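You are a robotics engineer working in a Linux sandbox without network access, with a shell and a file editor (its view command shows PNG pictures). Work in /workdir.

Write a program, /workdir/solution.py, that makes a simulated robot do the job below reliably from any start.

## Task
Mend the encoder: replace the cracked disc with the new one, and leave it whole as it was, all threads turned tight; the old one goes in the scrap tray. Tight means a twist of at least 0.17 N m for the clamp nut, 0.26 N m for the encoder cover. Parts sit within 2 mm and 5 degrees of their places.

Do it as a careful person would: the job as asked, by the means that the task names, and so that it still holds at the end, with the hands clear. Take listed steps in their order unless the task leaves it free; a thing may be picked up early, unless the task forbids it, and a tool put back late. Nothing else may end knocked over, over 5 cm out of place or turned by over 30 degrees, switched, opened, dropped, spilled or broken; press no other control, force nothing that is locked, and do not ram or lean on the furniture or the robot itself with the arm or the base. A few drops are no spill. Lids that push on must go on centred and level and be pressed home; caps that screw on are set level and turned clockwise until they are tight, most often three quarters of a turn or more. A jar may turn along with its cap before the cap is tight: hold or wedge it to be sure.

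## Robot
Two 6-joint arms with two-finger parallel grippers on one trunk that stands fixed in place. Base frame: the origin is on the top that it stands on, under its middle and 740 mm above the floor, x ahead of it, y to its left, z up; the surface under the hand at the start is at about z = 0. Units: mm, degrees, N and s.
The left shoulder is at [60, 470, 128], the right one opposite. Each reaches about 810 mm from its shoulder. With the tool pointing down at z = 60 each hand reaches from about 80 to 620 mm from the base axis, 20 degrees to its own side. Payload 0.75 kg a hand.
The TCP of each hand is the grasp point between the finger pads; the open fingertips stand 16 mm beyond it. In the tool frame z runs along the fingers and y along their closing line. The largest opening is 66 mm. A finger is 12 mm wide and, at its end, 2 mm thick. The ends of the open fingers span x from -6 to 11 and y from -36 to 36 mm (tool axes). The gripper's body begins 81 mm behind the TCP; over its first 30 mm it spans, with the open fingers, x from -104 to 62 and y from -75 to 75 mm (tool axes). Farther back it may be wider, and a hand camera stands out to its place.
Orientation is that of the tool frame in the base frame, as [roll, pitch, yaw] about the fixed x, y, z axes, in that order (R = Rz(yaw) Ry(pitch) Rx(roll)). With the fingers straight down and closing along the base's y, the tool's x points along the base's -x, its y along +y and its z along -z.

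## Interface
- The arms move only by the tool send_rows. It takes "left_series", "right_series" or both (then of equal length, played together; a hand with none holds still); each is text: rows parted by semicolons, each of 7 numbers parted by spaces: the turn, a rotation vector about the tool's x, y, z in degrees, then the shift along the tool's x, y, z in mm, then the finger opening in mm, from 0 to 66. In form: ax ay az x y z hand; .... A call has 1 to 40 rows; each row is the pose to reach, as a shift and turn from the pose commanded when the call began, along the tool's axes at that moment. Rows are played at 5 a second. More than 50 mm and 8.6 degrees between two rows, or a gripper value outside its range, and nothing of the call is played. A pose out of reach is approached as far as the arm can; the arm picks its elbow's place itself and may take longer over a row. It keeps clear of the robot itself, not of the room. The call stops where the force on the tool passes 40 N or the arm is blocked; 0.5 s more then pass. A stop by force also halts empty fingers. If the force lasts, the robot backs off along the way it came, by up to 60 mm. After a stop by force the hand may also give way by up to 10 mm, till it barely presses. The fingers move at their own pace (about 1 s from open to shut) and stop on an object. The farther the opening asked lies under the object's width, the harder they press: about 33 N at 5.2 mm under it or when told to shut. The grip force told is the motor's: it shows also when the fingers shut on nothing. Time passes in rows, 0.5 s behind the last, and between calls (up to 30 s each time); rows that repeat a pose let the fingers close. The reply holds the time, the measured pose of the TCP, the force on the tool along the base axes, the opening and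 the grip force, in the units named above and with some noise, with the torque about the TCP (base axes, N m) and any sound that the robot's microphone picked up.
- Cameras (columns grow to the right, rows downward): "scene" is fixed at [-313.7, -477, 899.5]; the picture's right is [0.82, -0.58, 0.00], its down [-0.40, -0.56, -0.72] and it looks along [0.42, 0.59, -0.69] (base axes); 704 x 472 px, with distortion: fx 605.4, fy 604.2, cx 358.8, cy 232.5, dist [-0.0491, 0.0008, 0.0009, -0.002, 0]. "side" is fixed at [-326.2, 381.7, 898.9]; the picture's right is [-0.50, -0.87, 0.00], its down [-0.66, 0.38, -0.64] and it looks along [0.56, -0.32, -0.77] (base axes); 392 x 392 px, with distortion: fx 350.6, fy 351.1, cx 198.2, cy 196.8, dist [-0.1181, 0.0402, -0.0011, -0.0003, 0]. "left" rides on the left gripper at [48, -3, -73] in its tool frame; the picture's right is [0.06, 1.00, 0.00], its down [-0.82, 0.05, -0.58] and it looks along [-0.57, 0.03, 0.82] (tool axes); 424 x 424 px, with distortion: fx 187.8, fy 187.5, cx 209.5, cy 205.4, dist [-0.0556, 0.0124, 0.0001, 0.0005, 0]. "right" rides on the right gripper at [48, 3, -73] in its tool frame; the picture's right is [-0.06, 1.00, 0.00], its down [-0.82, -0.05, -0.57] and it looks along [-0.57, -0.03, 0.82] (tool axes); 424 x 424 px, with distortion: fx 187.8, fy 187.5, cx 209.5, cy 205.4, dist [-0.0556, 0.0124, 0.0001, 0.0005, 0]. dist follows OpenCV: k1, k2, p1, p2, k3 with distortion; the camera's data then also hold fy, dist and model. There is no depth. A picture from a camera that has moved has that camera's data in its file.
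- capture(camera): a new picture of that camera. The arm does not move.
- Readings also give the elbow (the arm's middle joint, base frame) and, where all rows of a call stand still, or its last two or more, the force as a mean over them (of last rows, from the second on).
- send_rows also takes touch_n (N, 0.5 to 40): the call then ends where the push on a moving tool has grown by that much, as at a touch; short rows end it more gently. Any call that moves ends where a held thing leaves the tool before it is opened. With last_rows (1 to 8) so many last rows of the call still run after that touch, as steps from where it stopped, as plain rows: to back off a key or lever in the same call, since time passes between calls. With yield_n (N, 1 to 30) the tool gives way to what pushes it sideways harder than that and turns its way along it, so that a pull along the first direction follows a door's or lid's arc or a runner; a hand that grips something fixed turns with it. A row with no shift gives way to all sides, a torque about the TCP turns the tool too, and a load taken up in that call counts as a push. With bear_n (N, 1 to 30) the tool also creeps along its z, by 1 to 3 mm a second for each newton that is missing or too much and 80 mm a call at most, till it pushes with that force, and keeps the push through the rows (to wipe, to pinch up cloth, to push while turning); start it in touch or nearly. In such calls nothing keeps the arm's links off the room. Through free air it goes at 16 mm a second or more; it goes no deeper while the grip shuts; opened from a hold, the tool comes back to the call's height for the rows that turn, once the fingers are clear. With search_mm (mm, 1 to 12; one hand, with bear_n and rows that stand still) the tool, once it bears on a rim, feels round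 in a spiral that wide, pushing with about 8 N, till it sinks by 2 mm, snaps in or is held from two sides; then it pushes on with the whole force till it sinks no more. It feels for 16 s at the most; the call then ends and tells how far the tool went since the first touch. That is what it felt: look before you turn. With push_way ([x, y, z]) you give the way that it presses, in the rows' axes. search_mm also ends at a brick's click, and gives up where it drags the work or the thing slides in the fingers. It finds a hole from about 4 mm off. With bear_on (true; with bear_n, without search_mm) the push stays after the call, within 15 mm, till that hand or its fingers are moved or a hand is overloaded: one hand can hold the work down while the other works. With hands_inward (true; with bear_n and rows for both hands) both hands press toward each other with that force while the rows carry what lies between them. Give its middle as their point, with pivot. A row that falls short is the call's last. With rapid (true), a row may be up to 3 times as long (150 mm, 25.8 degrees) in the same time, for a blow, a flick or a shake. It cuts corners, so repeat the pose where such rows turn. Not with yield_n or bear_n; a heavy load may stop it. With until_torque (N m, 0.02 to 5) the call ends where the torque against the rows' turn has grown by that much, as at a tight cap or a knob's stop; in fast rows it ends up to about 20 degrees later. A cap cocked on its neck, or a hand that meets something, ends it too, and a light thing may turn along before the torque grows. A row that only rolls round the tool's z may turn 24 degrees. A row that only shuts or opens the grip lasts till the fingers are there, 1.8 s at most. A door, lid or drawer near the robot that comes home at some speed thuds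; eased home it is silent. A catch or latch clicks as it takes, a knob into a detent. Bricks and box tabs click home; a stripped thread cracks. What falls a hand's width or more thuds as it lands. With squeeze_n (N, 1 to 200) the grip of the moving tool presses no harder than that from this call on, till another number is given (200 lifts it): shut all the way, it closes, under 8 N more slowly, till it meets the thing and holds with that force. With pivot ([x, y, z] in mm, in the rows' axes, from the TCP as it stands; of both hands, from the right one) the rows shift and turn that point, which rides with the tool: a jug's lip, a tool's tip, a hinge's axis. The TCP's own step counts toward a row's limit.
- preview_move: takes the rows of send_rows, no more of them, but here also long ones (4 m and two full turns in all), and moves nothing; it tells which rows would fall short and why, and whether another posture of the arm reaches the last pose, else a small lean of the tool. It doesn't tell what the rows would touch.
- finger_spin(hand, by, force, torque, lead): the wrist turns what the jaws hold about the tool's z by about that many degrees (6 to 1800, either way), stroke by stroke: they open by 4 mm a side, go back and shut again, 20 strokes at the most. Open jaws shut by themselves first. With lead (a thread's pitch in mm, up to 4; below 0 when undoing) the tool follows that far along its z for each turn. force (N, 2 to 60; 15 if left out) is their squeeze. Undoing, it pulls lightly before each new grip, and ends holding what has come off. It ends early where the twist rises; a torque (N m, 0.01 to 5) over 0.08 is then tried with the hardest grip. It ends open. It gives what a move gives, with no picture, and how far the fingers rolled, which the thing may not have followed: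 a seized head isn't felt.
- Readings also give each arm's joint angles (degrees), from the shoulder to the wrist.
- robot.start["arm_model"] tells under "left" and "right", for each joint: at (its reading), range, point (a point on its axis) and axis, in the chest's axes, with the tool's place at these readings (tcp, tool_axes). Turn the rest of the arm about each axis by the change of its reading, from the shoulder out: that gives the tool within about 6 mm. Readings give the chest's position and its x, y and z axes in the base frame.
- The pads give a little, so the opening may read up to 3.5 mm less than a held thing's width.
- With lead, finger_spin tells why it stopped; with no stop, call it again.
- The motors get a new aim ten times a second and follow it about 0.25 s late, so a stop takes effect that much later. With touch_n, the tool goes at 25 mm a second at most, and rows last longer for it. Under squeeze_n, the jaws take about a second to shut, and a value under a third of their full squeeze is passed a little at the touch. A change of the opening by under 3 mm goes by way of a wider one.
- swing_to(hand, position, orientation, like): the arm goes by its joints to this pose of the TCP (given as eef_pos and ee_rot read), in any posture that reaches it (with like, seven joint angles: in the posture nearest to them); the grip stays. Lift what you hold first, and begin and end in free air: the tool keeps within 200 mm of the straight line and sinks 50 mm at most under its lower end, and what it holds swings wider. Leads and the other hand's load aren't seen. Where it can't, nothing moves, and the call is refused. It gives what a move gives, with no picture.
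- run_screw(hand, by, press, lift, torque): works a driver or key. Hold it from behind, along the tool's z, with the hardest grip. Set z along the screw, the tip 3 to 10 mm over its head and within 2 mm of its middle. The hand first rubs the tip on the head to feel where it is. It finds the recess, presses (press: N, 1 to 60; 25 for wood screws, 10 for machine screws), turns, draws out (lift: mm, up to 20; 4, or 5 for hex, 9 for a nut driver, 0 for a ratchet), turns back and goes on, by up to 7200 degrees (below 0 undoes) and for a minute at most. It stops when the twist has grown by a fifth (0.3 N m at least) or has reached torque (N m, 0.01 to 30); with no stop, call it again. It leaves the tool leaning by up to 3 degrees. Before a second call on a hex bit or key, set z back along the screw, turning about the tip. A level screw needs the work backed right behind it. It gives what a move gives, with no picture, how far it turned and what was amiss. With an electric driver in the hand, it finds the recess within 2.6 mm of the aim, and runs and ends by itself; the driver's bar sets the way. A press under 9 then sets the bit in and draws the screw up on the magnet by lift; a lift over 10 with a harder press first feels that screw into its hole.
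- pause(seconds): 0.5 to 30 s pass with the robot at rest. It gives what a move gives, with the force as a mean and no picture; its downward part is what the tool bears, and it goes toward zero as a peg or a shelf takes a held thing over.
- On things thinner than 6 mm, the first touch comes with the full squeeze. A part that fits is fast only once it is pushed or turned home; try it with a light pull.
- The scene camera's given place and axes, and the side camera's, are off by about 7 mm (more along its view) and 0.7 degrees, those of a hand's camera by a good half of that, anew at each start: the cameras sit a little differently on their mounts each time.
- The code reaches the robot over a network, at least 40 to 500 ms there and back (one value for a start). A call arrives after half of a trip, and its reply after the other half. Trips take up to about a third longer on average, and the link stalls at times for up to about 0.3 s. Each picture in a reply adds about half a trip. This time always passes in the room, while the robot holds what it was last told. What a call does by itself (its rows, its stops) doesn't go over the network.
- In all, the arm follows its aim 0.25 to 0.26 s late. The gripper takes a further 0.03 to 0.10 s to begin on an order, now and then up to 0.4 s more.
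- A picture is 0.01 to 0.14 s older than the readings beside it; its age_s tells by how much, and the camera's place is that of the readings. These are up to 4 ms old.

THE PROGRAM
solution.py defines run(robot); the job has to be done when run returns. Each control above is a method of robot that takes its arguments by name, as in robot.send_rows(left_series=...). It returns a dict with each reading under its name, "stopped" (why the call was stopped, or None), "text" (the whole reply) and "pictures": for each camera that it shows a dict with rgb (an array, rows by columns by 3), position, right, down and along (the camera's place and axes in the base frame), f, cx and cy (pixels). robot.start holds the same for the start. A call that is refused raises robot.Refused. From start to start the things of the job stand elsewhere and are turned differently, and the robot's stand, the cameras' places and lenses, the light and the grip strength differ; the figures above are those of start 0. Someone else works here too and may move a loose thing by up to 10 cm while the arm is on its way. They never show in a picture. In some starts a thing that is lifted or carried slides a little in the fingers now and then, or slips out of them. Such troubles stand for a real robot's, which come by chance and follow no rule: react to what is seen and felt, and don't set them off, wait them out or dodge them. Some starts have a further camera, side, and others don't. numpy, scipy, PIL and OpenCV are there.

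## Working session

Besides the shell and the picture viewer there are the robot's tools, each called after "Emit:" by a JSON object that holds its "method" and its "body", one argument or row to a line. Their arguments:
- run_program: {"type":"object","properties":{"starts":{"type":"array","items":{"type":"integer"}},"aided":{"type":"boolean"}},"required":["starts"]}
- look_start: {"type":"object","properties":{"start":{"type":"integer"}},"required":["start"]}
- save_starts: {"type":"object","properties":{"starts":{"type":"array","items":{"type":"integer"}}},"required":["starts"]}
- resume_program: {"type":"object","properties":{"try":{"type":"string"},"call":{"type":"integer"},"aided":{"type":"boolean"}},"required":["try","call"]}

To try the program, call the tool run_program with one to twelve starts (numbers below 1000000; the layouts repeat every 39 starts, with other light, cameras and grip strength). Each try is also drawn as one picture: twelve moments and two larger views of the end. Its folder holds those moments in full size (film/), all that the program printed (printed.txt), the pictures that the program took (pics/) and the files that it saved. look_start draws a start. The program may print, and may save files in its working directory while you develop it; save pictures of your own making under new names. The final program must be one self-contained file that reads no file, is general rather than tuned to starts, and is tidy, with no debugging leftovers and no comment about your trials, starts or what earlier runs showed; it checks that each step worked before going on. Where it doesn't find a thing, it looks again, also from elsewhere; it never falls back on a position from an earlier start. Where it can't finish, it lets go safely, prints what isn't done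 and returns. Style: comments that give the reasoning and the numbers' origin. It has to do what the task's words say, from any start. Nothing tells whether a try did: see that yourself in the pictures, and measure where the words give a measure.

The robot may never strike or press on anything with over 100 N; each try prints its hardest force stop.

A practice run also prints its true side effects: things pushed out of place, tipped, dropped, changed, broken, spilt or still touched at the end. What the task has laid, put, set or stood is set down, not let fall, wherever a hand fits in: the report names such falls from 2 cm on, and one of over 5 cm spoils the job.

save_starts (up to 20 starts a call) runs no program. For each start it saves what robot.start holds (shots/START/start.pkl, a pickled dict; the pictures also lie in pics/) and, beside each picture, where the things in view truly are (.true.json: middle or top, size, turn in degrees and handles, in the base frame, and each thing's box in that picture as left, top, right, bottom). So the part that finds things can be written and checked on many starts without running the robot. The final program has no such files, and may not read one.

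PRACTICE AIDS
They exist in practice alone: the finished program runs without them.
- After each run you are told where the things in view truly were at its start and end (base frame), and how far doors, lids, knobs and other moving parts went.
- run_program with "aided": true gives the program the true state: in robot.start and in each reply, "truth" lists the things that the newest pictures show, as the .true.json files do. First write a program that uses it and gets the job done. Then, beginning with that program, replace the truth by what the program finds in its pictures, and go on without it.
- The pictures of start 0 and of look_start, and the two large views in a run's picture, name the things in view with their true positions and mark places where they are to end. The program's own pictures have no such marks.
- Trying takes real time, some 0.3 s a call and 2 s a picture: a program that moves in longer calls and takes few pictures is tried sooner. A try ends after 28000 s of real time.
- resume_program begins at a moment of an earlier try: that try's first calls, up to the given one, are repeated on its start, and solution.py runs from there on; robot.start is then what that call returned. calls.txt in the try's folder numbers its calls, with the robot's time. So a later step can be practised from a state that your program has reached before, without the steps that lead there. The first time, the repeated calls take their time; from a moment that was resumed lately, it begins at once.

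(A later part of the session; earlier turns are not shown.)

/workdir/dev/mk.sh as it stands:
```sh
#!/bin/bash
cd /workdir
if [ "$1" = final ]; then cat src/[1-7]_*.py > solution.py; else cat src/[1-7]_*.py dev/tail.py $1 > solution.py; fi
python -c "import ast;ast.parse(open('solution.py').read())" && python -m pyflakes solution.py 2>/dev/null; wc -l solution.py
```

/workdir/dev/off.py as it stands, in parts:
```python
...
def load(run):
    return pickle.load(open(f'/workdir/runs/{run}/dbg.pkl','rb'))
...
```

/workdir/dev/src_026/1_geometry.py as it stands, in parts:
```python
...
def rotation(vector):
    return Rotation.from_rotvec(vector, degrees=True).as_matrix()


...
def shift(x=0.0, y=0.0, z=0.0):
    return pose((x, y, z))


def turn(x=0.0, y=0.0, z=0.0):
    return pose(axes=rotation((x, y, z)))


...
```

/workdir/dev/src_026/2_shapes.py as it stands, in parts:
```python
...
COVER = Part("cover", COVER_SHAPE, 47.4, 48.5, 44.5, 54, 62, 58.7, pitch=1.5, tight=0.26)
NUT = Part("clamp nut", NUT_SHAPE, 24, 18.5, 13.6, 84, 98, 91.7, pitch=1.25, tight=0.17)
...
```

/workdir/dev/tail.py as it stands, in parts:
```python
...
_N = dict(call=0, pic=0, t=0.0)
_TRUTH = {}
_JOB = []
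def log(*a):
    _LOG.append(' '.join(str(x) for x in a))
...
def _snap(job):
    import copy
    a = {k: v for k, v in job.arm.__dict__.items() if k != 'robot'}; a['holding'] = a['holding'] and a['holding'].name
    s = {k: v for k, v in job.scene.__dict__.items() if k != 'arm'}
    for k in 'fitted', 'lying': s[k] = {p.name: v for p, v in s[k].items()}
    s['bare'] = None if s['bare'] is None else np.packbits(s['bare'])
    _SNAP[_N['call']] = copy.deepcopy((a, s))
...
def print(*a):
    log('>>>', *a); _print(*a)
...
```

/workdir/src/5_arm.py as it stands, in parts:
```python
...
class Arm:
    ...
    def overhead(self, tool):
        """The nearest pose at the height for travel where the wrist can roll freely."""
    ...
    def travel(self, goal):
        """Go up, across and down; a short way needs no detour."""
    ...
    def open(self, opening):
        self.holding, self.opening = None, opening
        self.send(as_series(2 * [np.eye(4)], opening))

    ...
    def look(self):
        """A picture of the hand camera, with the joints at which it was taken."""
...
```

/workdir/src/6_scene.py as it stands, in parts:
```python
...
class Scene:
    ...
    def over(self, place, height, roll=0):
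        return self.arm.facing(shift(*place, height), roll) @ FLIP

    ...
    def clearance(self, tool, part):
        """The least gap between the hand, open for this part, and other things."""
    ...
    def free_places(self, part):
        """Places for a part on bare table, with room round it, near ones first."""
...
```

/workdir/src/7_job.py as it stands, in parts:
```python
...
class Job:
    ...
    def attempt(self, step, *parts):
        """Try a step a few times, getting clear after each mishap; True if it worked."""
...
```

```bash
cd /workdir; grep -c "" /dev/null; for r in runs/0[12]*_start*; do [ -f $r/log.txt ] && grep -H ">>> Mishap" $r/log.txt | sort | uniq -c; done | sed 's/log.txt:>>> Mishap://' | awk '{$1=$1};1' | cut -c1-150 | tail -60; python - <<'EOF'
import json,glob,numpy as np
for s in range(39):
    for f in glob.glob(f'/workdir/shots/{s}/**/*scene*.true.json',recursive=True)[:1]:
        T=json.load(open(f)); T=T['things'] if isinstance(T,dict) else T
        d={x['name']:x for x in T}
        nd=d.get('new disc'); 
        if nd: print(s, nd['centre'][:2], round(np.hypot(nd['centre'][0]-60,nd['centre'][1]-470)), round(np.hypot(*nd['centre'][:2])),end=' | ')
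EOF
```

```text
0
5 runs/021_start1/ the old disc doesn't show on the encoder.
1 runs/021_start1/ the old disc slipped out of the fingers.
6 runs/021_start2/ the old disc doesn't show on the encoder.
6 runs/021_start3/ 66.1 is not a number from 0 to 66.
6 runs/021_start4/ the new disc didn't slide on.
3 runs/021_start4/ the old disc doesn't show on the encoder.
1 runs/021_start5/ the clamp nut doesn't show between the fingers.
1 runs/021_start5/ the new disc didn't slide on.
6 runs/021_start6/ the fingers met something on their way to the new disc.
2 runs/023_start1/ something lies where the cover was to go.
4 runs/023_start1/ the cover doesn't line up with the encoder.
1 runs/023_start1/ the cover is not to be seen.
1 runs/023_start1/ the cover slipped out of the fingers.
1 runs/023_start10/ the fingers met something on their way to the old disc.
8 runs/023_start10/ the hand can't get at the new disc.
1 runs/023_start10/ the old disc isn't in the tray.
8 runs/023_start3/ the right arm doesn't get out of the way.
7 runs/023_start4/ the clamp nut is not to be seen.
1 runs/023_start4/ the clamp nut slipped out of the fingers.
7 runs/023_start6/ something lies where the cover was to go.
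1 runs/023_start6/ the cover slipped out of the fingers.
1 runs/023_start7/ the cover is no longer where it was.
1 runs/023_start9/ something lies where the old disc was to go.
1 runs/023_start9/ the fingers met something on their way to the old disc.
3 runs/023_start9/ the old disc isn't in the tray.
1 runs/024_start4/ the clamp nut is no longer where it was.
1 runs/025_start1/ the cover slipped out of the fingers.
1 runs/025_start10/ -404.92 is not a number from -400 to 400.
15 runs/025_start10/ the arm can't reach there.
1 runs/025_start10/ the new disc has slid in the fingers.
1 runs/025_start10/ the new disc is no longer where it was.
1 runs/025_start11/ -401.133 is not a number from -400 to 400.
1 runs/025_start11/ row 16 steps farther than a row can; nothing moved.
14 runs/025_start11/ the arm can't reach there.
1 runs/025_start11/ the new disc is no longer where it was.
1 runs/025_start12/ -405.761 is not a number from -400 to 400.
15 runs/025_start12/ the arm can't reach there.
1 runs/025_start3/ -401.479 is not a number from -400 to 400.
15 runs/025_start3/ the arm can't reach there.
1 runs/025_start6/ the clamp nut wasn't on its seat.
1 runs/026_start10/ the new disc has slid in the fingers.
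1 runs/026_start10/ the new disc slipped out of the fingers.
8 runs/026_start11/ the fingers missed the clamp nut.
1 runs/026_start16/ the cover slipped out of the fingers.
3 runs/026_start17/ the fingers met something on their way to the clamp nut.
1 runs/026_start3/ the clamp nut is no longer where it was.
1 runs/027_start11/ the fingers missed the clamp nut.
7 runs/027_start11/ the hand can't get at the clamp nut.
1 runs/028_start17/ the cover has slid in the fingers.
1 runs/028_start20/ the new disc is no longer where it was.
1 runs/028_start26/ the cover is no longer where it was.
8 runs/029_start30/ the hand camera doesn't show the fingers.
1 runs/029_start32/ the hand can't get at the new disc.
1 runs/029_start32/ the new disc is no longer where it was.
6 runs/029_start32/ the new disc is not to be seen.
1 runs/029_start34/ the new disc is no longer where it was.
1 runs/029_start38/ the clamp nut is no longer where it was.
1 runs/029_start4/ the cover has slid in the fingers.
1 runs/029_start4/ the new disc has slid in the fingers.
0 [169.0, 338.0] 171 378 | 1 [222.0, 56.0] 445 229 | 2 [273.0, 198.0] 345 337 | 3 [271.0, 126.0] 404 299 | 4 [189.0, 416.0] 140 457 | 5 [115.0, 226.0] 250 254 | 6 [190.0, 371.0] 163 417 | 7 [232.0, 418.0] 180 478 | 8 [59.0, 242.0] 228 249 | 9 [-6.0, 344.0] 142 344 | 10 [40.0, 339.0] 133 341 | 11 [195.0, 267.0] 244 331 | 12 [209.0, 324.0] 209 386 | 13 [173.0, 290.0] 213 338 | 14 [208.0, 423.0] 155 471 | 15 [226.0, 253.0] 273 339 | 16 [136.0, 240.0] 242 276 | 17 [52.0, 277.0] 193 282 | 18 [57.0, 274.0] 196 280 | 19 [137.0, 314.0] 174 343 | 20 [149.0, 53.0] 426 158 | 21 [239.0, 373.0] 204 443 | 22 [4.0, 218.0] 258 218 | 23 [217.0, 354.0] 195 415 | 24 [54.0, 242.0] 228 248 | 25 [211.0, 259.0] 259 334 | 26 [71.0, 300.0] 170 308 | 27 [178.0,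 253.0] 247 309 | 28 [145.0, 46.0] 432 152 | 29 [11.0, 138.0] 336 138 | 30 [133.0, 244.0] 237 278 | 31 [217.0, 50.0] 448 223 | 32 [117.0, 305.0] 175 327 | 33 [157.0, 57.0] 424 167 | 34 [181.0, 391.0] 145 431 | 35 [260.0, 88.0] 431 274 | 36 [70.0, 215.0] 255 226 | 37 [231.0, 348.0] 210 418 | 38 [206.0, 369.0] 178 423 | 
```

```bash
cd /workdir; cat > /tmp/t.py <<'EOF'
import re,glob,collections,numpy as np
S=collections.defaultdict(list)
for f in sorted(glob.glob('runs/02[6-9]_start*/log.txt')):
    for l in open(f):
        m=re.match(r'\s+spot p(\d+) (new disc|old disc|cover|clamp nut) (.*)',l)
        if m:
            c=re.findall(r'\((0\.\d+), (\d+), array\(\[\s*(-?[\d.]+),\s*(-?[\d.]+)\]\)\)',m[3])
            if not c: continue
            c=[(float(a),int(b),float(x),float(y)) for a,b,x,y in c]
            ok=not m[3].startswith('None')
            for k,x in enumerate(c):
                if k==0 and ok: S[m[2],'acc'].append((x[0],f.split('/')[1],m[1],x[1:]))
                elif not ok or np.hypot(x[2]-c[0][2],x[3]-c[0][3])>25: S[m[2],'other'].append((x[0],f.split('/')[1],m[1],x[1:]))
for k,v in S.items():
    v=[x for x in v if '029_start32' not in x[1]]
    v.sort(reverse=k[1]=='other'); print(k,len(v)); [print('   ',x) for x in v[:9]]
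EOF
python /tmp/t.py; grep -n "===\|>>>\|spot\|truth clamp" runs/027_start11/log.txt | cut -c1-250 | head -30
```

```text
('new disc', 'acc') 107
    (0.44, '028_start23', '3', (5, 214.0, 350.0))
    (0.48, '026_start17', '4', (3, 57.0, 276.0))
    (0.48, '028_start26', '4', (3, 66.0, 297.0))
    (0.49, '026_start16', '3', (1, 134.0, 237.0))
    (0.49, '028_start17', '4', (2, 57.0, 276.0))
    (0.5, '028_start29', '41', (1, 7.0, 137.0))
    (0.51, '026_start12', '4', (12, 210.0, 322.0))
    (0.51, '026_start3', '3', (1, 262.0, 123.0))
    (0.51, '029_start34', '3', (4, 181.0, 395.0))
('new disc', 'other') 342
    (0.6, '028_start17', '37', (0, 122.0, -78.0))
    (0.58, '029_start33', '4', (5, 160.0, 59.0))
    (0.5, '028_start29', '39', (2, 6.0, 136.0))
    (0.49, '029_start31', '5', (2, 485.0, -256.0))
    (0.48, '028_start29', '38', (2, 7.0, 138.0))
    (0.47, '029_start38', '4', (2, 465.0, -27.0))
    (0.44, '028_start21', '37', (2, 239.0, 91.0))
    (0.4, '029_start34', '3', (2, 486.0, -101.0))
    (0.4, '028_start27', '37', (3, 437.0, -250.0))
('clamp nut', 'other') 168
    (0.69, '028_start20', '52', (0, 282.0, 160.0))
    (0.55, '028_start27', '48', (0, 98.0, 263.0))
    (0.55, '027_start11', '10', (89, 195.0, 48.0))
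    (0.54, '029_start36', '46', (0, 188.0, 253.0))
    (0.54, '028_start29', '50', (0, 297.0, 138.0))
    (0.54, '028_start25', '46', (0, 235.0, 32.0))
    (0.54, '027_start11', '18', (90, 199.0, 65.0))
    (0.54, '026_start12', '48', (0, 158.0, 261.0))
    (0.52, '029_start34', '51', (90, 183.0, 137.0))
('clamp nut', 'acc') 43
    (0.38, '029_start38', '54', (0, 54.0, 235.0))
    (0.44, '027_start11', '14', (179, 45.0, 163.0))
    (0.44, '028_start27', '50', (179, -29.0, 206.0))
    (0.53, '026_start15', '45', (0, 139.0, 261.0))
    (0.54, '027_start11', '9', (89, 231.0, 150.0))
    (0.55, '027_start11', '18', (89, 229.0, 150.0))
    (0.56, '026_start10', '53', (0, 148.0, 16.0))
    (0.56, '027_start11', '6', (89, 201.0, 63.0))
    (0.57, '027_start11', '16', (89, 196.0, 49.0))
('cover', 'acc') 33
    (0.56, '026_start17', '66', (0, -68.0, 110.0))
    (0.61, '028_start26', '67', (0, 21.0, 127.0))
    (0.65, '029_start33', '65', (0, 32.0, 191.0))
    (0.66, '028_start27', '69', (1, -18.0, 193.0))
    (0.67, '028_start26', '65', (0, 25.0, 196.0))
    (0.68, '026_start16', '67', (0, 50.0, 165.0))
    (0.68, '028_start17', '68', (0, 153.0, 274.0))
    (0.68, '028_start22', '66', (0, 209.0, 287.0))
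    (0.69, '026_start16', '64', (0, 25.0, 169.0))
('cover', 'other') 43
    (0.36, '029_start5', '70', (0, 228.0, -64.0))
    (0.31, '028_start22', '66', (0, 243.0, -63.0))
    (0.28, '028_start17', '77', (0, 148.0, -65.0))
    (0.25, '029_start5', '70', (0, 222.0, -40.0))
    (0.23, '028_start17', '68', (0, 148.0, -31.0))
    (0.22, '029_start38', '76', (0, 192.0, -71.0))
    (0.22, '028_start28', '66', (0, 162.0, -47.0))
    (0.22, '028_start24', '66', (0, 434.0, -131.0))
    (0.22, '028_start23', '65', (0, 189.0, -74.0))
1:=== screw_home clamp nut (call 0)
7:   truth clamp nut [191.0, 67.0, 13.0] tilt 90 yaw 114.0
15:>>> Mishap: the fingers missed the clamp nut.
16:=== back_off (call 5)
20:=== fetch clamp nut (call 8)
27:   spot p2 clamp nut None [(0.48, 90, array([199.,  65.])), (0.45, 89, array([181.,  58.])), (0.44, 90, array([180.,  68.])), (0.43, 89, array([189.,  49.]))]
33:   spot p3 clamp nut None [(0.49, 0, array([163., -54.])), (0.45, 89, array([164., -79.])), (0.36, 89, array([169., -41.])), (0.33, 89, array([151., -53.]))]
36:   spot p4 clamp nut None [(0.31, 89, array([  6., 169.])), (0.3, 179, array([ 41., 131.])), (0.29, 90, array([ 49., 123.])), (0.29, 90, array([-12., 179.]))]
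40:   spot p5 clamp nut None [(0.3, 90, array([  7., 163.])), (0.28, 90, array([244., 129.])), (0.27, 89, array([ 47., 158.])), (0.26, 0, array([  2., 159.]))]
43:   spot p6 clamp nut ('0.56', array([200.95,  63.3 ,  10.04]), array([-0.96, -0.27,  0.  ])) [(0.56, 89, array([201.,  63.])), (0.5, 89, array([191.,  50.])), (0.47, 90, array([185.,  51.])), (0.46, 90, array([184.,  68.]))]
46:   spot p7 clamp nut ('0.57', array([228.7 , 150.41,  10.27]), array([ 0.03, -1.  , -0.  ])) [(0.57, 90, array([229., 150.])), (0.47, 90, array([199.,  64.])), (0.41, 89, array([240., 138.])), (0.39, 89, array([199.,  64.]))]
47:=== turn_up clamp nut (call 22)
48:=== pick_up clamp nut  (call 22)
49:>>> Mishap: the hand can't get at the clamp nut.
50:=== back_off (call 22)
52:=== fetch clamp nut (call 23)
56:   spot p8 clamp nut ('0.59', array([187.08,  69.19,  -2.09]), array([0., 0., 1.])) [(0.59, 0, array([187.,  69.])), (0.57, 89, array([188.,  77.])), (0.54, 90, array([194.,  51.])), (0.52, 90, array([190.,  50.]))]
57:=== pick_up clamp nut  (call 26)
58:>>> Mishap: the hand can't get at the clamp nut.
59:=== back_off (call 26)
61:=== fetch clamp nut (call 27)
65:   spot p9 clamp nut ('0.54', array([230.6 , 149.98,  10.89]), array([-0.02, -1.  ,  0.  ])) [(0.54, 89, array([231., 150.])), (0.43, 89, array([241., 137.])), (0.39, 90, array([230., 123.])), (0.34, 179, array([ 262., -137.]))]
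66:=== turn_up clamp nut (call 30)
67:=== pick_up clamp nut  (call 30)
68:>>> Mishap: the hand can't get at the clamp nut.
69:=== back_off (call 30)
71:=== fetch clamp nut (call 31)
75:   spot p10 clamp nut ('0.68', array([187.41,  75.91,  10.39]), array([ 0.12, -0.99,  0.  ])) [(0.68, 89, array([187.,  76.])), (0.57, 0, array([187.,  69.])), (0.55, 89, array([195.,  48.])), (0.53, 89, array([181.,  67.]))]
76:=== turn_up clamp nut (call 34)
77:=== pick_up clamp nut  (call 34)
```

```bash
cd /workdir; for r in 021_start1 023_start1 023_start4 023_start6 025_start1 026_start10 026_start16; do echo "## $r"; n=$(grep -n "slipped out" runs/$r/log.txt | head -1 | cut -d: -f1); sed -n "$((n-14)),$((n+22))p" runs/$r/log.txt | grep -E "^c[0-9]|===|truth|>>>" | sed -E 's/ n[0-9]+ \[[^]]*\]//; s/ q6.*Mz [-0-9.]+//' | cut -c1-150 | head -16; done
```

```text
## 021_start1
c164 t295.1 move/go/send  [173.8, 135.5, 133.7] w 36.8 0.0  
c166 t300.1 lower/go/send {'touch_n': 8} [173.8, 136.6, 85.2] w 36.8 0.1  
   truth cracked disc [175.0, 140.0, 76.0] tilt 0 yaw -89.0
c168 t302.0 fetch/close_on/send  [174.1, 137.0, 85.2] w 20.9 32.8  
=== lift old disc (call 168)
   truth cracked disc [175.0, 140.0, 76.0] tilt 0 yaw -86.0
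c169 t304.9 lift/go/send  [172.9, 139.4, 123.6] w 0.0 26.2 stopped in row 10 (left hand): the held thing left the tool; the commanded pose is now the 
>>> Mishap: the old disc slipped out of the fingers.
=== back_off (call 169)
c170 t306.3 back_off/open/send  [173.0, 139.5, 123.6] w 15.9 0.0  
c171 t308.4 back_off/go/send  [172.1, 141.1, 161.2] w 15.9 0.1  
c172 t309.7 back_off/go/send  [171.6, 141.6, 169.5] w 15.9 0.0  
=== scrap old disc (call 172)
=== fetch old disc (call 172)
c173 t311.2 fetch/open/send  [171.5, 141.5, 171.2] w 37.1 0.0  
c175 t312.8 surround_fitted/open/send  [171.5, 141.3, 171.6] w 37.1 0.0  
## 023_start1
>>> Mishap: the cover doesn't line up with the encoder.
=== back_off (call 362)
   truth encoder cover [175.0, 140.0, 158.0] tilt 0 yaw 25.0
c363 t631.2 back_off/go/send  [172.4, 137.5, 196.0] w 46.1 33.0  
c364 t632.5 back_off/go/send  [172.5, 137.4, 196.5] w 46.1 32.8  
   truth encoder cover [175.0, 140.0, 159.0] tilt 0 yaw 25.0
=== set_down cover [ 56.   274.    -3.05] 30 (call 365)
   truth encoder cover [175.0, 140.0, 161.0] tilt 1 yaw -94.0
c366 t634.8 travel/roll/send  [172.4, 137.5, 198.8] w 46.1 32.6  
   truth encoder cover [27.0, 311.0, 37.0] tilt 132 yaw -119.0
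c367 t636.9 move/go/send  [103.9, 196.0, 186.0] w 0.0 24.3 stopped in row 7 (left hand): the held thing left the tool; the commanded pose is now the m
>>> Mishap: the cover slipped out of the fingers.
=== back_off (call 367)
   truth encoder cover [13.0, 268.0, 34.0] tilt 118 yaw -167.0
c368 t638.2 back_off/open/send  [104.4, 194.4, 186.2] w 15.9 0.1  
=== fetch cover (call 368)
## 023_start4
c209 t363.0 move/go/send  [299.6, 133.3, 67.0] w 40.7 0.0  
c211 t368.0 lower/go/send {'touch_n': 8} [298.4, 137.2, 18.3] w 40.7 0.0  
c213 t369.6 move/go/send  [298.2, 137.5, 17.5] w 40.7 0.0  
c214 t370.9 move/go/send  [299.7, 136.8, 19.0] w 40.7 0.0  
   truth clamp nut [302.0, 135.0, 10.0] tilt 0 yaw -24.0
c215 t372.5 fetch/close_on/send  [300.0, 136.6, 19.3] w 23.7 32.8  
=== lift clamp nut (call 215)
   truth clamp nut [287.0, 125.0, 13.0] tilt 90 yaw -55.0
c216 t375.0 lift/go/send  [299.9, 135.8, 44.6] w 0.0 20.8 stopped in row 7 (left hand): the held thing left the tool; the commanded pose is now the me
>>> Mishap: the clamp nut slipped out of the fingers.
=== back_off (call 216)
c217 t376.3 back_off/open/send  [300.2, 134.9, 44.6] w 16.0 0.2  
c218 t378.4 back_off/go/send  [298.2, 137.4, 82.9] w 16.0 0.0  
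c219 t380.5 back_off/go/send  [297.6, 137.3, 174.2] w 16.0 0.1  
=== fetch clamp nut (call 219)
c220 t381.9 fetch/open/send  [296.3, 137.2, 174.5] w 40.0 0.1  
## 023_start6
   truth encoder cover [411.0, 473.0, 28.0] tilt 0 yaw 38.0
c113 t223.3 lower/go/send {'touch_n': 8} [410.6, 471.8, 69.3] w 46.1 32.1 stopped in row 10 (left hand): the force on the tool changed by as much as w
c114 t224.9 lower/go/send {'touch_n': 8} [410.2, 471.8, 69.3] w 46.1 32.7 stopped in row 3 (left hand): the force on the tool changed by as much as wa
>>> Mishap: something lies where the cover was to go.
=== back_off (call 114)
   truth encoder cover [409.0, 473.0, 75.0] tilt 0 yaw 38.0
c115 t227.2 back_off/go/send  [409.2, 471.6, 116.2] w 46.1 32.5  
   truth encoder cover [409.0, 473.0, 129.0] tilt 0 yaw 38.0
c116 t229.1 back_off/go/send  [409.1, 471.8, 170.2] w 46.1 32.4  
=== fetch cover (call 116)
=== set_down cover [126.     8.    -0.82] 120 (call 117)
   truth encoder cover [491.0, 186.0, 37.0] tilt 145 yaw 105.0
   truth scrap tray [214.0, -91.0, 12.0] tilt 0 yaw -91.0
c118 t233.1 move/go/send  [398.6, 274.3, 168.3] w 0.0 24.2 stopped in row 14 (left hand): the held thing left the tool; the commanded pose is now the 
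>>> Mishap: the cover slipped out of the fingers.
=== back_off (call 118)
## 025_start1
c327 t571.7 move/go/send  [24.3, 175.8, 85.8] w 63.5 0.1  
c328 t573.1 move/go/send  [25.7, 173.1, 88.6] w 63.5 0.2  
c329 t578.0 lower/go/send {'touch_n': 8} [26.9, 171.7, 46.3] w 63.5 0.1  
c331 t579.6 move/go/send  [26.5, 172.0, 43.8] w 63.5 0.0  
c332 t581.3 pick_up/close_on/send  [26.2, 171.7, 43.8] w 47.0 32.4  
=== lift cover [ 0.   0.  48.5] (call 332)
   truth encoder cover [27.0, 171.0, 29.0] tilt 0 yaw -150.0
c333 t584.0 lift/go/send  [24.6, 171.4, 68.7] w 46.1 32.6  
   truth encoder cover [27.0, 175.0, 28.0] tilt 0 yaw -150.0
c334 t586.9 move/go/send  [23.1, 173.2, 188.6] w 0.0 25.0 stopped in row 9 (left hand): the held thing left the tool; the commanded pose is now the me
>>> Mishap: the cover slipped out of the fingers.
=== back_off (call 334)
c335 t588.2 back_off/open/send  [23.1, 173.1, 188.6] w 15.9 0.1  
=== fetch cover (call 335)
c336 t589.9 fetch/open/send  [23.1, 173.1, 188.6] w 63.2 0.1  
c337 t591.3 move/go/send  [25.1, 173.8, 164.5] w 63.2 0.0  
## 026_start10
   truth new disc [39.0, 338.0, 154.0] tilt 31 yaw 70.0
=== put_on new disc (call 203)
>>> Mishap: the new disc has slid in the fingers.
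=== back_off (call 203)
=== set_aside new disc (call 203)
   truth new disc [39.0, 337.0, 155.0] tilt 31 yaw 70.0
=== set_down new disc [ 28.   160.     0.04] -70 -0.0 (call 204)
   truth new disc [37.0, 165.0, 159.0] tilt 0 yaw -3.0
c205 t296.6 move/go/send  [24.6, 153.2, 172.2] w 20.6 32.8  
   truth new disc [44.0, 167.0, 8.0] tilt 0 yaw 3.0
c206 t298.7 move/go/send  [24.4, 153.5, 67.0] w 0.0 25.8 stopped in row 8 (left hand): the held thing left the tool; the commanded pose is now the mea
>>> Mishap: the new disc slipped out of the fingers.
=== back_off (call 206)
c207 t299.9 back_off/open/send  [24.7, 154.1, 67.5] w 16.0 0.0  
c208 t301.8 back_off/go/send  [24.0, 152.1, 117.6] w 16.0 0.1  
c209 t303.4 back_off/go/send  [23.7, 151.0, 178.2] w 16.0 0.1  
## 026_start16
c314 t535.4 lower/go/send {'touch_n': 8} [29.2, 169.3, 46.3] w 63.5 0.1  
c316 t537.0 move/go/send  [29.6, 167.9, 47.5] w 63.5 0.1  
c317 t538.3 move/go/send  [28.5, 166.3, 48.8] w 63.5 0.1  
   truth encoder cover [29.0, 170.0, 28.0] tilt 0 yaw -151.0
c318 t540.2 pick_up/close_on/send  [28.9, 165.7, 49.0] w 46.9 33.1  
=== lift cover [ 0.   0.  48.5] (call 318)
   truth encoder cover [28.0, 172.0, 51.0] tilt 0 yaw -151.0
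c319 t542.2 lift/go/send  [28.6, 167.2, 71.8] w 46.9 33.0  
   truth encoder cover [54.0, 168.0, 28.0] tilt 0 yaw -144.0
c320 t544.9 move/go/send  [29.6, 170.0, 193.9] w 0.0 25.3 stopped in row 9 (left hand): the held thing left the tool; the commanded pose is now the me
>>> Mishap: the cover slipped out of the fingers.
=== back_off (call 320)
c321 t546.3 back_off/open/send  [29.6, 169.4, 194.0] w 16.1 0.0  
=== fetch cover (call 321)
c322 t548.0 fetch/open/send  [28.9, 169.6, 194.0] w 63.2 0.2  
c323 t549.5 move/go/send  [32.0, 167.9, 168.1] w 63.2 0.2  
```

```bash
cd /workdir; for r in 023_start1 023_start6; do n=$(grep -n "slipped out" runs/$r/log.txt | head -1 | cut -d: -f1); sed -n "$n,\$p" runs/$r/log.txt | grep -E "truth enc|spot| fit p" | cut -c1-150 | head -12; done
```

```text
   truth encoder cover [13.0, 268.0, 34.0] tilt 118 yaw -167.0
   truth encoder cover [16.0, 261.0, 34.0] tilt 118 yaw 172.0
   fit p86 fit_lying COVER m=0.21 at [  1.51 258.31  -3.42] d [-2.49 -1.69 -0.37] rot [-0.01  0.07 -0.  ] tilt 0.1
   fit p86 fit_lying COVER m=0.07 at [276.86 107.06  -2.8 ] d [ 0.86 -0.94  0.25] rot [ 0.01  0.01 -0.  ] tilt 0.0
   fit p86 fit_lying COVER m=0.13 at [-112.23 -179.99   -3.68] d [-2.23  2.01 -0.63] rot [ 0.   -0.02 -0.  ] tilt 0.0
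   fit p87 fit_lying COVER m=0.24 at [  8.93 261.02  -1.82] d [-1.07  3.02  1.23] rot [-0.21  0.07 -0.  ] tilt 0.2
   fit p87 fit_lying COVER m=0.18 at [193.94 -52.01  -3.35] d [-4.06 -2.01 -0.3 ] rot [-0.1   0.07 -0.  ] tilt 0.1
   fit p87 fit_lying COVER m=0.10 at [156.28 -51.02  -2.93] d [0.28 0.98 0.12] rot [-0.04  0.05  0.  ] tilt 0.1
   fit p88 fit_lying COVER m=0.09 at [  2.97 248.95  -3.58] d [ 0.97 -1.05 -0.54] rot [-0.08 -0.22  0.  ] tilt 0.2
   fit p88 fit_lying COVER m=0.10 at [ 48.82 275.32  -3.03] d [ 2.82 -0.68  0.02] rot [ 0.05 -0.01  0.  ] tilt 0.0
   fit p88 fit_lying COVER m=0.08 at [ -6.57 276.37  -2.01] d [-8.57 -7.63  1.04] rot [ 0.01  0.04 -0.  ] tilt 0.0
   fit p89 fit_lying COVER m=0.27 at [  8.99 254.4   -1.92] d [0.99 0.4  1.13] rot [ 0.07 -0.04  0.  ] tilt 0.1
   truth encoder cover [490.0, 205.0, 30.0] tilt 176 yaw 102.0
```

```bash
cd /workdir; cp -r src dev/src_029; cat > dev/x_drop.py <<'EOF'
def _true(name):
    x = _TRUTH.get(name); return x
def _run(robot):
    job = Job(robot); arm, scene = job.arm, job.scene
    _JOB.append(job)
    rng = np.random.default_rng(int(abs(robot.start['left_eef_pos'][0]) * 10))
    job.attempt(job.get_ready)
    DATA = []
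    def shots(part, name):
        robot.pause(seconds=2)
        arm.open(part.opening)
        arm.travel(arm.overhead(scene.over(scene.encoder[:2, 3], 0, 0))); arm.look()
        x = _true(name); c = np.array(x['centre'][:2], float)
        print('DROPPED', name, x['centre'], x['tilt'], x['yaw'])
        for z, roll in (170, 0), (170, 40), (125 if part is COVER else 95, 0), (125 if part is COVER else 95, 70):
            try:
                t = scene.over(c + rng.normal(0, 4, 2), z, roll)
                if z == 170: t = arm.overhead(t)
                elif scene.clearance(t, part) < 3: continue
                arm.travel(t); arm.look()
                x = _true(name)
                DATA.append(dict(pic=_N['pic'], part=part.name, truth=x, z=z, roll=roll)); _snap(job); DATA[-1]['call'] = _N['call']
            except Trouble as e:
                log('no view', e)
        pickle.dump(DATA, open('data.pkl', 'wb'))
    def drop(part, name):
        places = scene.free_places(part); place = places[rng.integers(min(4, len(places)))]
        if rng.random() < 0.35: place = scene.encoder[:2, 3] + rng.uniform(25, 55) * rotation((0, 0, rng.uniform(0, 360)))[:2, 0]
        t = scene.over(place, 185, rng.uniform(-90, 90)) @ turn(y=rng.uniform(-45, 45))
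        try: arm.travel(t)
        except Trouble: pass
        arm.open(66)
        shots(part, name)
    for part, name, n in (COVER, 'encoder cover', 3), (NUT, 'clamp nut', 4):
        for k in range(n):
            if not job.attempt(job.fetch, part): print('FAILED fetch', name); break
            if k == n - 1: job.attempt(job.set_aside, part); break
            drop(part, name)
            if part is COVER and _true(name)['tilt'] > 45:
                scene.lying[COVER] = shift(*_true(name)['centre'][:2], scene.table); break
EOF
dev/mk.sh dev/x_drop.py
```

```text
1735 solution.py
```

Emit:
{"method": "run_program", "body": {
  "starts": [30,32,0,1,6,7,8,9,13,14,20,24],
  "aided": true
}}

```text
start 30: the program ran to its end; ended at 409 s after 248 calls; force stops 0; side effects: none; picture: runs/032_start30/film.png
truly, at the start (base frame, mm): new disc middle [133.0, 244.0, 8.0], turned -52.0 degrees; encoder cover middle [175.0, 140.0, 82.0], turned -90.0 degrees; encoder scrap top [215.0, -90.0, 4.0], turned -90.0 degrees; leaflet middle [383.0, 230.0, 133.0], turned -91.0 degrees; card tray left back ear middle [234.0, -558.0, 2.0], turned to 0.0 degrees (shut 90.0, open 0.0); disc carrier middle [207.0, 288.0, 11.0], turned -111.0 degrees; card tray left inner wall middle [145.0, -488.0, 2.0], turned to 0.0 degrees (shut 90.0, open 0.0); leaflet middle [474.0, -680.0, 133.0], turned -90.0 degrees; card tray left wall top middle [145.0, -520.0, 2.0], turned to 0.0 degrees (shut 90.0, open 0.0); card tray left outer wall middle [145.0, -552.0, 2.0], turned to 0.0 degrees (shut 90.0, open 0.0); card tray back wall middle [236.0, -680.0, 2.0], turned to 0.0 degrees (shut 90.0, open 0.0); card tray middle [145.0, -680.0, 2.0], turned -90.0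 degrees; card tray left front ear middle [56.0, -558.0, 2.0], turned to 0.0 degrees (shut 90.0, open 0.0); blue impeller middle [50.0, -320.0, 23.0], turned -79.0 degrees; red impeller middle [320.0, -770.0, 23.0], turned -90.0 degrees
truly, at the end (base frame, mm): new disc middle [133.0, 244.0, 8.0], turned -52.0 degrees; clamp nut middle [179.0, 214.0, 11.0], turned 71.0 degrees; encoder cover middle [171.0, 364.0, 34.0], turned 94.0 degrees; cracked disc middle [175.0, 140.0, 76.0], turned -85.0 degrees; encoder scrap top [215.0, -90.0, 4.0], turned -90.0 degrees; disc carrier middle [208.0, 289.0, 11.0], turned -112.0 degrees; leaflet middle [383.0, 230.0, 133.0], turned -91.0 degrees; scrap tray middle [215.0, -90.0, 12.0], turned -90.0 degrees; card tray left back ear middle [234.0, -558.0, 2.0], turned to 0.0 degrees (shut 90.0, open 0.0); card tray left inner wall middle [145.0, -488.0, 2.0], turned to 0.0 degrees (shut 90.0, open 0.0); leaflet middle [474.0, -680.0, 133.0], turned -90.0 degrees; card tray left wall top middle [145.0, -520.0, 2.0], turned to 0.0 degrees (shut 90.0, open 0.0); card tray left outer wall middle [145.0, -552.0, 2.0], turned to 0.0 degrees (shut 90.0, open 0.0); card tray back wall middle [236.0, -680.0, 2.0], turned to 0.0 degrees (shut 90.0, open 0.0); card tray middle [145.0, -680.0, 2.0], turned -90.0 degrees; card tray left front ear middle [56.0, -558.0, 2.0], turned to 0.0 degrees (shut 90.0, open 0.0)
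truly, parts that move: card tray left back ear turns from 90 (shut) to 0 (open) degrees: 0 at the start, 0 to 0 on the way, 0 at the end; card tray left inner wall turns from 90 (shut) to 0 (open) degrees: 0 at the start, 0 to 0 on the way, 0 at the end; card tray left wall top turns from 90 (shut) to 0 (open) degrees: 0 at the start, 0 to 0 on the way, 0 at the end; card tray left outer wall turns from 90 (shut) to 0 (open) degrees: 0 at the start, 0 to 0 on the way, 0 at the end; card tray back wall turns from 90 (shut) to 0 (open) degrees: 0 at the start, 0 to 0 on the way, 0 at the end; card tray left front ear turns from 90 (shut) to 0 (open) degrees: 0 at the start, 0 to 0 on the way, 0 at the end
DROPPED encoder cover [181.0, 378.0, 39.0] 91 130.0
DROPPED clamp nut [179.0, 214.0, 11.0] 58 71.0
Mishap: the clamp nut is no longer where it was.
Mishap: the clamp nut is no longer where it was.
Mishap: the clamp nut is no longer where it was.
Mishap: the clamp nut is no longer where it was.
Mishap: the clamp nut is no longer where it was.
Mishap: the clamp nut is no longer where it was.
Mishap: the clamp nut is no longer where it was.
Mishap: the clamp nut is no longer where it was.
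FAILED fetch clamp nut
calls 248 pics 59 time 409.0 cpu 19

start 32: the program ran to its end; ended at 319 s after 173 calls; force stops 0; side effects: none; picture: runs/032_start32/film.png
truly, at the start (base frame, mm): new disc middle [117.0, 305.0, 8.0], turned 166.0 degrees; encoder cover middle [125.0, 140.0, 82.0], turned -90.0 degrees; encoder scrap top [165.0, -90.0, 4.0], turned -90.0 degrees; leaflet middle [393.0, 152.0, 133.0], turned -93.0 degrees; disc carrier middle [180.0, 341.0, 11.0], turned -118.0 degrees; leaflet middle [424.0, -680.0, 133.0], turned -90.0 degrees; card tray left back ear middle [184.0, -558.0, 2.0], turned to 0.0 degrees (shut 90.0, open 0.0); card tray left outer wall middle [95.0, -552.0, 2.0], turned to 0.0 degrees (shut 90.0, open 0.0); card tray back wall middle [186.0, -680.0, 2.0], turned to 0.0 degrees (shut 90.0, open 0.0); red impeller middle [270.0, -770.0, 23.0], turned -90.0 degrees; card tray middle [95.0, -680.0, 2.0], turned -90.0 degrees; card tray left front ear middle [6.0, -558.0, 2.0], turned to 0.0 degrees (shut 90.0, open 0.0)
truly, at the end (base frame, mm): new disc middle [117.0, 305.0, 8.0], turned 166.0 degrees; clamp nut middle [125.0, 140.0, 93.0], turned -90.0 degrees; encoder cover middle [-18.0, 192.0, 28.0], turned 120.0 degrees; cracked disc middle [125.0, 140.0, 76.0], turned -90.0 degrees; encoder scrap top [165.0, -90.0, 4.0], turned -90.0 degrees; disc carrier middle [180.0, 341.0, 11.0], turned -118.0 degrees; leaflet middle [424.0, -680.0, 133.0], turned -90.0 degrees; scrap tray middle [165.0, -90.0, 12.0], turned -90.0 degrees; card tray left back ear middle [184.0, -558.0, 2.0], turned to 0.0 degrees (shut 90.0, open 0.0); card tray left outer wall middle [95.0, -552.0,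 2.0], turned to 0.0 degrees (shut 90.0, open 0.0); card tray back wall middle [186.0, -680.0, 2.0], turned to 0.0 degrees (shut 90.0, open 0.0); leaflet middle [393.0, 152.0, 133.0], turned -93.0 degrees; red impeller middle [270.0, -770.0, 23.0], turned -90.0 degrees; card tray middle [95.0, -680.0, 2.0], turned -90.0 degrees; card tray left front ear middle [6.0, -558.0, 2.0], turned to 0.0 degrees (shut 90.0, open 0.0)
truly, parts that move: card tray left back ear turns from 90 (shut) to 0 (open) degrees: 0 at the start, 0 to 0 on the way, 0 at the end; card tray left outer wall turns from 90 (shut) to 0 (open) degrees: 0 at the start, 0 to 0 on the way, 0 at the end; card tray back wall turns from 90 (shut) to 0 (open) degrees: 0 at the start, 0 to 0 on the way, 0 at the end; card tray left front ear turns from 90 (shut) to 0 (open) degrees: 0 at the start, 0 to 0 on the way, 0 at the end
Mishap: the cover slipped out of the fingers.
Mishap: the cover slipped out of the fingers.
DROPPED encoder cover [5.0, 237.0, 28.0] 0 162.0
DROPPED encoder cover [17.0, 250.0, 28.0] 0 124.0
^^^^^^^^^^
  File "solution.py", line 1536, in attempt
    step(*parts)
    ~~~~^^^^^^^^
  File "solution.py", line 1653, in g
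    return f(self, *a)
  File "solution.py", line 1369, in set_aside
    return self.set_down(part, frame, roll, way * rest)
           ~~~~~~~~~~~~~^^^^^^^^^^^^^^^^^^^^^^^^^^^^^^^
  File "solution.py", line 1653, in g
    return f(self, *a)
  File "solution.py", line 1341, in set_down
    scene.see_held(arm.look())
    ~~~~~~~~~~~~~~^^^^^^^^^^^^
  File "solution.py", line 1662, in see_held
    n, k = len(_LOG), len(_FITS); r = _sh(self, view, *a)
                                      ~~~^^^^^^^^^^^^^^^^
  File "solution.py", line 1006, in see_held
    changes = [(slide, swing) for slide in np.arange(0, part.height - part.grip + TIP, 9)
                                                        ^^^^^^^^^^^
AttributeError: 'NoneType' object has no attribute 'height'

calls 173 pics 44 time 317.9 cpu 9

start 0: the program ran to its end; ended at 118 s after 63 calls; force stops 0; side effects: encoder cover on the floor; encoder cover does not stay where it was left; picture: runs/032_start0/film.png
truly, at the start (base frame, mm): new disc middle [169.0, 338.0, 8.0], turned -102.0 degrees; encoder cover middle [175.0, 140.0, 82.0], turned -90.0 degrees; encoder scrap top [215.0, -90.0, 4.0], turned -90.0 degrees; leaflet middle [388.0, 174.0, 133.0], turned -88.0 degrees; disc carrier middle [102.0, 316.0, 11.0], turned -82.0 degrees; card tray left back ear middle [234.0, -558.0, 2.0], turned to 0.0 degrees (shut 90.0, open 0.0); card tray left inner wall middle [145.0, -488.0, 2.0], turned to 0.0 degrees (shut 90.0, open 0.0); card tray left wall top middle [145.0, -520.0, 2.0], turned to 0.0 degrees (shut 90.0, open 0.0); leaflet middle [474.0, -680.0, 133.0], turned -90.0 degrees; card tray left outer wall middle [145.0, -552.0, 2.0], turned to 0.0 degrees (shut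 90.0, open 0.0); card tray back wall middle [236.0, -680.0, 2.0], turned to 0.0 degrees (shut 90.0, open 0.0); card tray middle [145.0, -680.0, 2.0], turned -90.0 degrees; blue impeller middle [50.0, -320.0, 23.0], turned -79.0 degrees; red impeller middle [320.0, -770.0, 23.0], turned -90.0 degrees
truly, at the end (base frame, mm): new disc middle [169.0, 338.0, 8.0], turned -102.0 degrees; clamp nut middle [175.0, 140.0, 93.0], turned -90.0 degrees; encoder cover middle [-201.0, 17.0, -703.0], turned 57.0 degrees; cracked disc middle [175.0, 140.0, 76.0], turned -90.0 degrees; encoder scrap top [215.0, -90.0, 4.0], turned -90.0 degrees; leaflet middle [388.0, 174.0, 133.0], turned -88.0 degrees; disc carrier middle [102.0, 316.0, 11.0], turned -82.0 degrees; scrap tray middle [215.0, -90.0, 12.0], turned -90.0 degrees; card tray left back ear middle [234.0, -558.0, 2.0], turned to 0.0 degrees (shut 90.0, open 0.0); card tray left inner wall middle [145.0, -488.0, 2.0], turned to 0.0 degrees (shut 90.0, open 0.0); card tray left wall top middle [145.0, -520.0, 2.0], turned to 0.0 degrees (shut 90.0, open 0.0); leaflet middle [474.0, -680.0, 133.0], turned -90.0 degrees; card tray left outer wall middle [145.0, -552.0, 2.0], turned to 0.0 degrees (shut 90.0, open 0.0); card tray back wall middle [236.0, -680.0, 2.0], turned to 0.0 degrees (shut 90.0, open 0.0); card tray middle [145.0, -680.0, 2.0], turned -90.0 degrees; blue impeller middle [50.0, -320.0, 23.0], turned -79.0 degrees
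truly, parts that move: card tray left back ear turns from 90 (shut) to 0 (open) degrees: 0 at the start, 0 to 0 on the way, 0 at the end; card tray left inner wall turns from 90 (shut) to 0 (open) degrees: 0 at the start, 0 to 0 on the way, 0 at the end; card tray left wall top turns from 90 (shut) to 0 (open) degrees: 0 at the start, 0 to 0 on the way, 0 at the end; card tray left outer wall turns from 90 (shut) to 0 (open) degrees: 0 at the start, 0 to 0 on the way, 0 at the end; card tray back wall turns from 90 (shut) to 0 (open) degrees: 0 at the start, 0 to 0 on the way, 0 at the end
DROPPED encoder cover [-422.0, 66.0, -703.0] 107 70.0
ile "solution.py", line 1627, in move
    n = _N['call']; _move(self, goal, within)
                    ~~~~~^^^^^^^^^^^^^^^^^^^^
  File "solution.py", line 701, in move
    stopped = self.go(goal)
  File "solution.py", line 688, in go
    return self.send(as_series(steps + 2 * steps[-1:], self.opening),
           ~~~~~~~~~^^^^^^^^^^^^^^^^^^^^^^^^^^^^^^^^^^^^^^^^^^^^^^^^^
                     commands[-1] - start, **stops)["stopped"]
                     ^^^^^^^^^^^^^^^^^^^^^^^^^^^^^^
  File "solution.py", line 643, in send
    reply = self.robot.send_rows(left_series=series, **stops)
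  File "solution.py", line 1605, in g
    r = f(**kw)
           ~~~~~~~~~~~~^^
Refused: row 11 steps farther than a row can; nothing moved

calls 63 pics 16 time 117.5 cpu 6

start 1: the program ran to its end; ended at 638 s after 356 calls; force stops 1, the hardest at 47 N; side effects: none; picture: runs/032_start1/film.png
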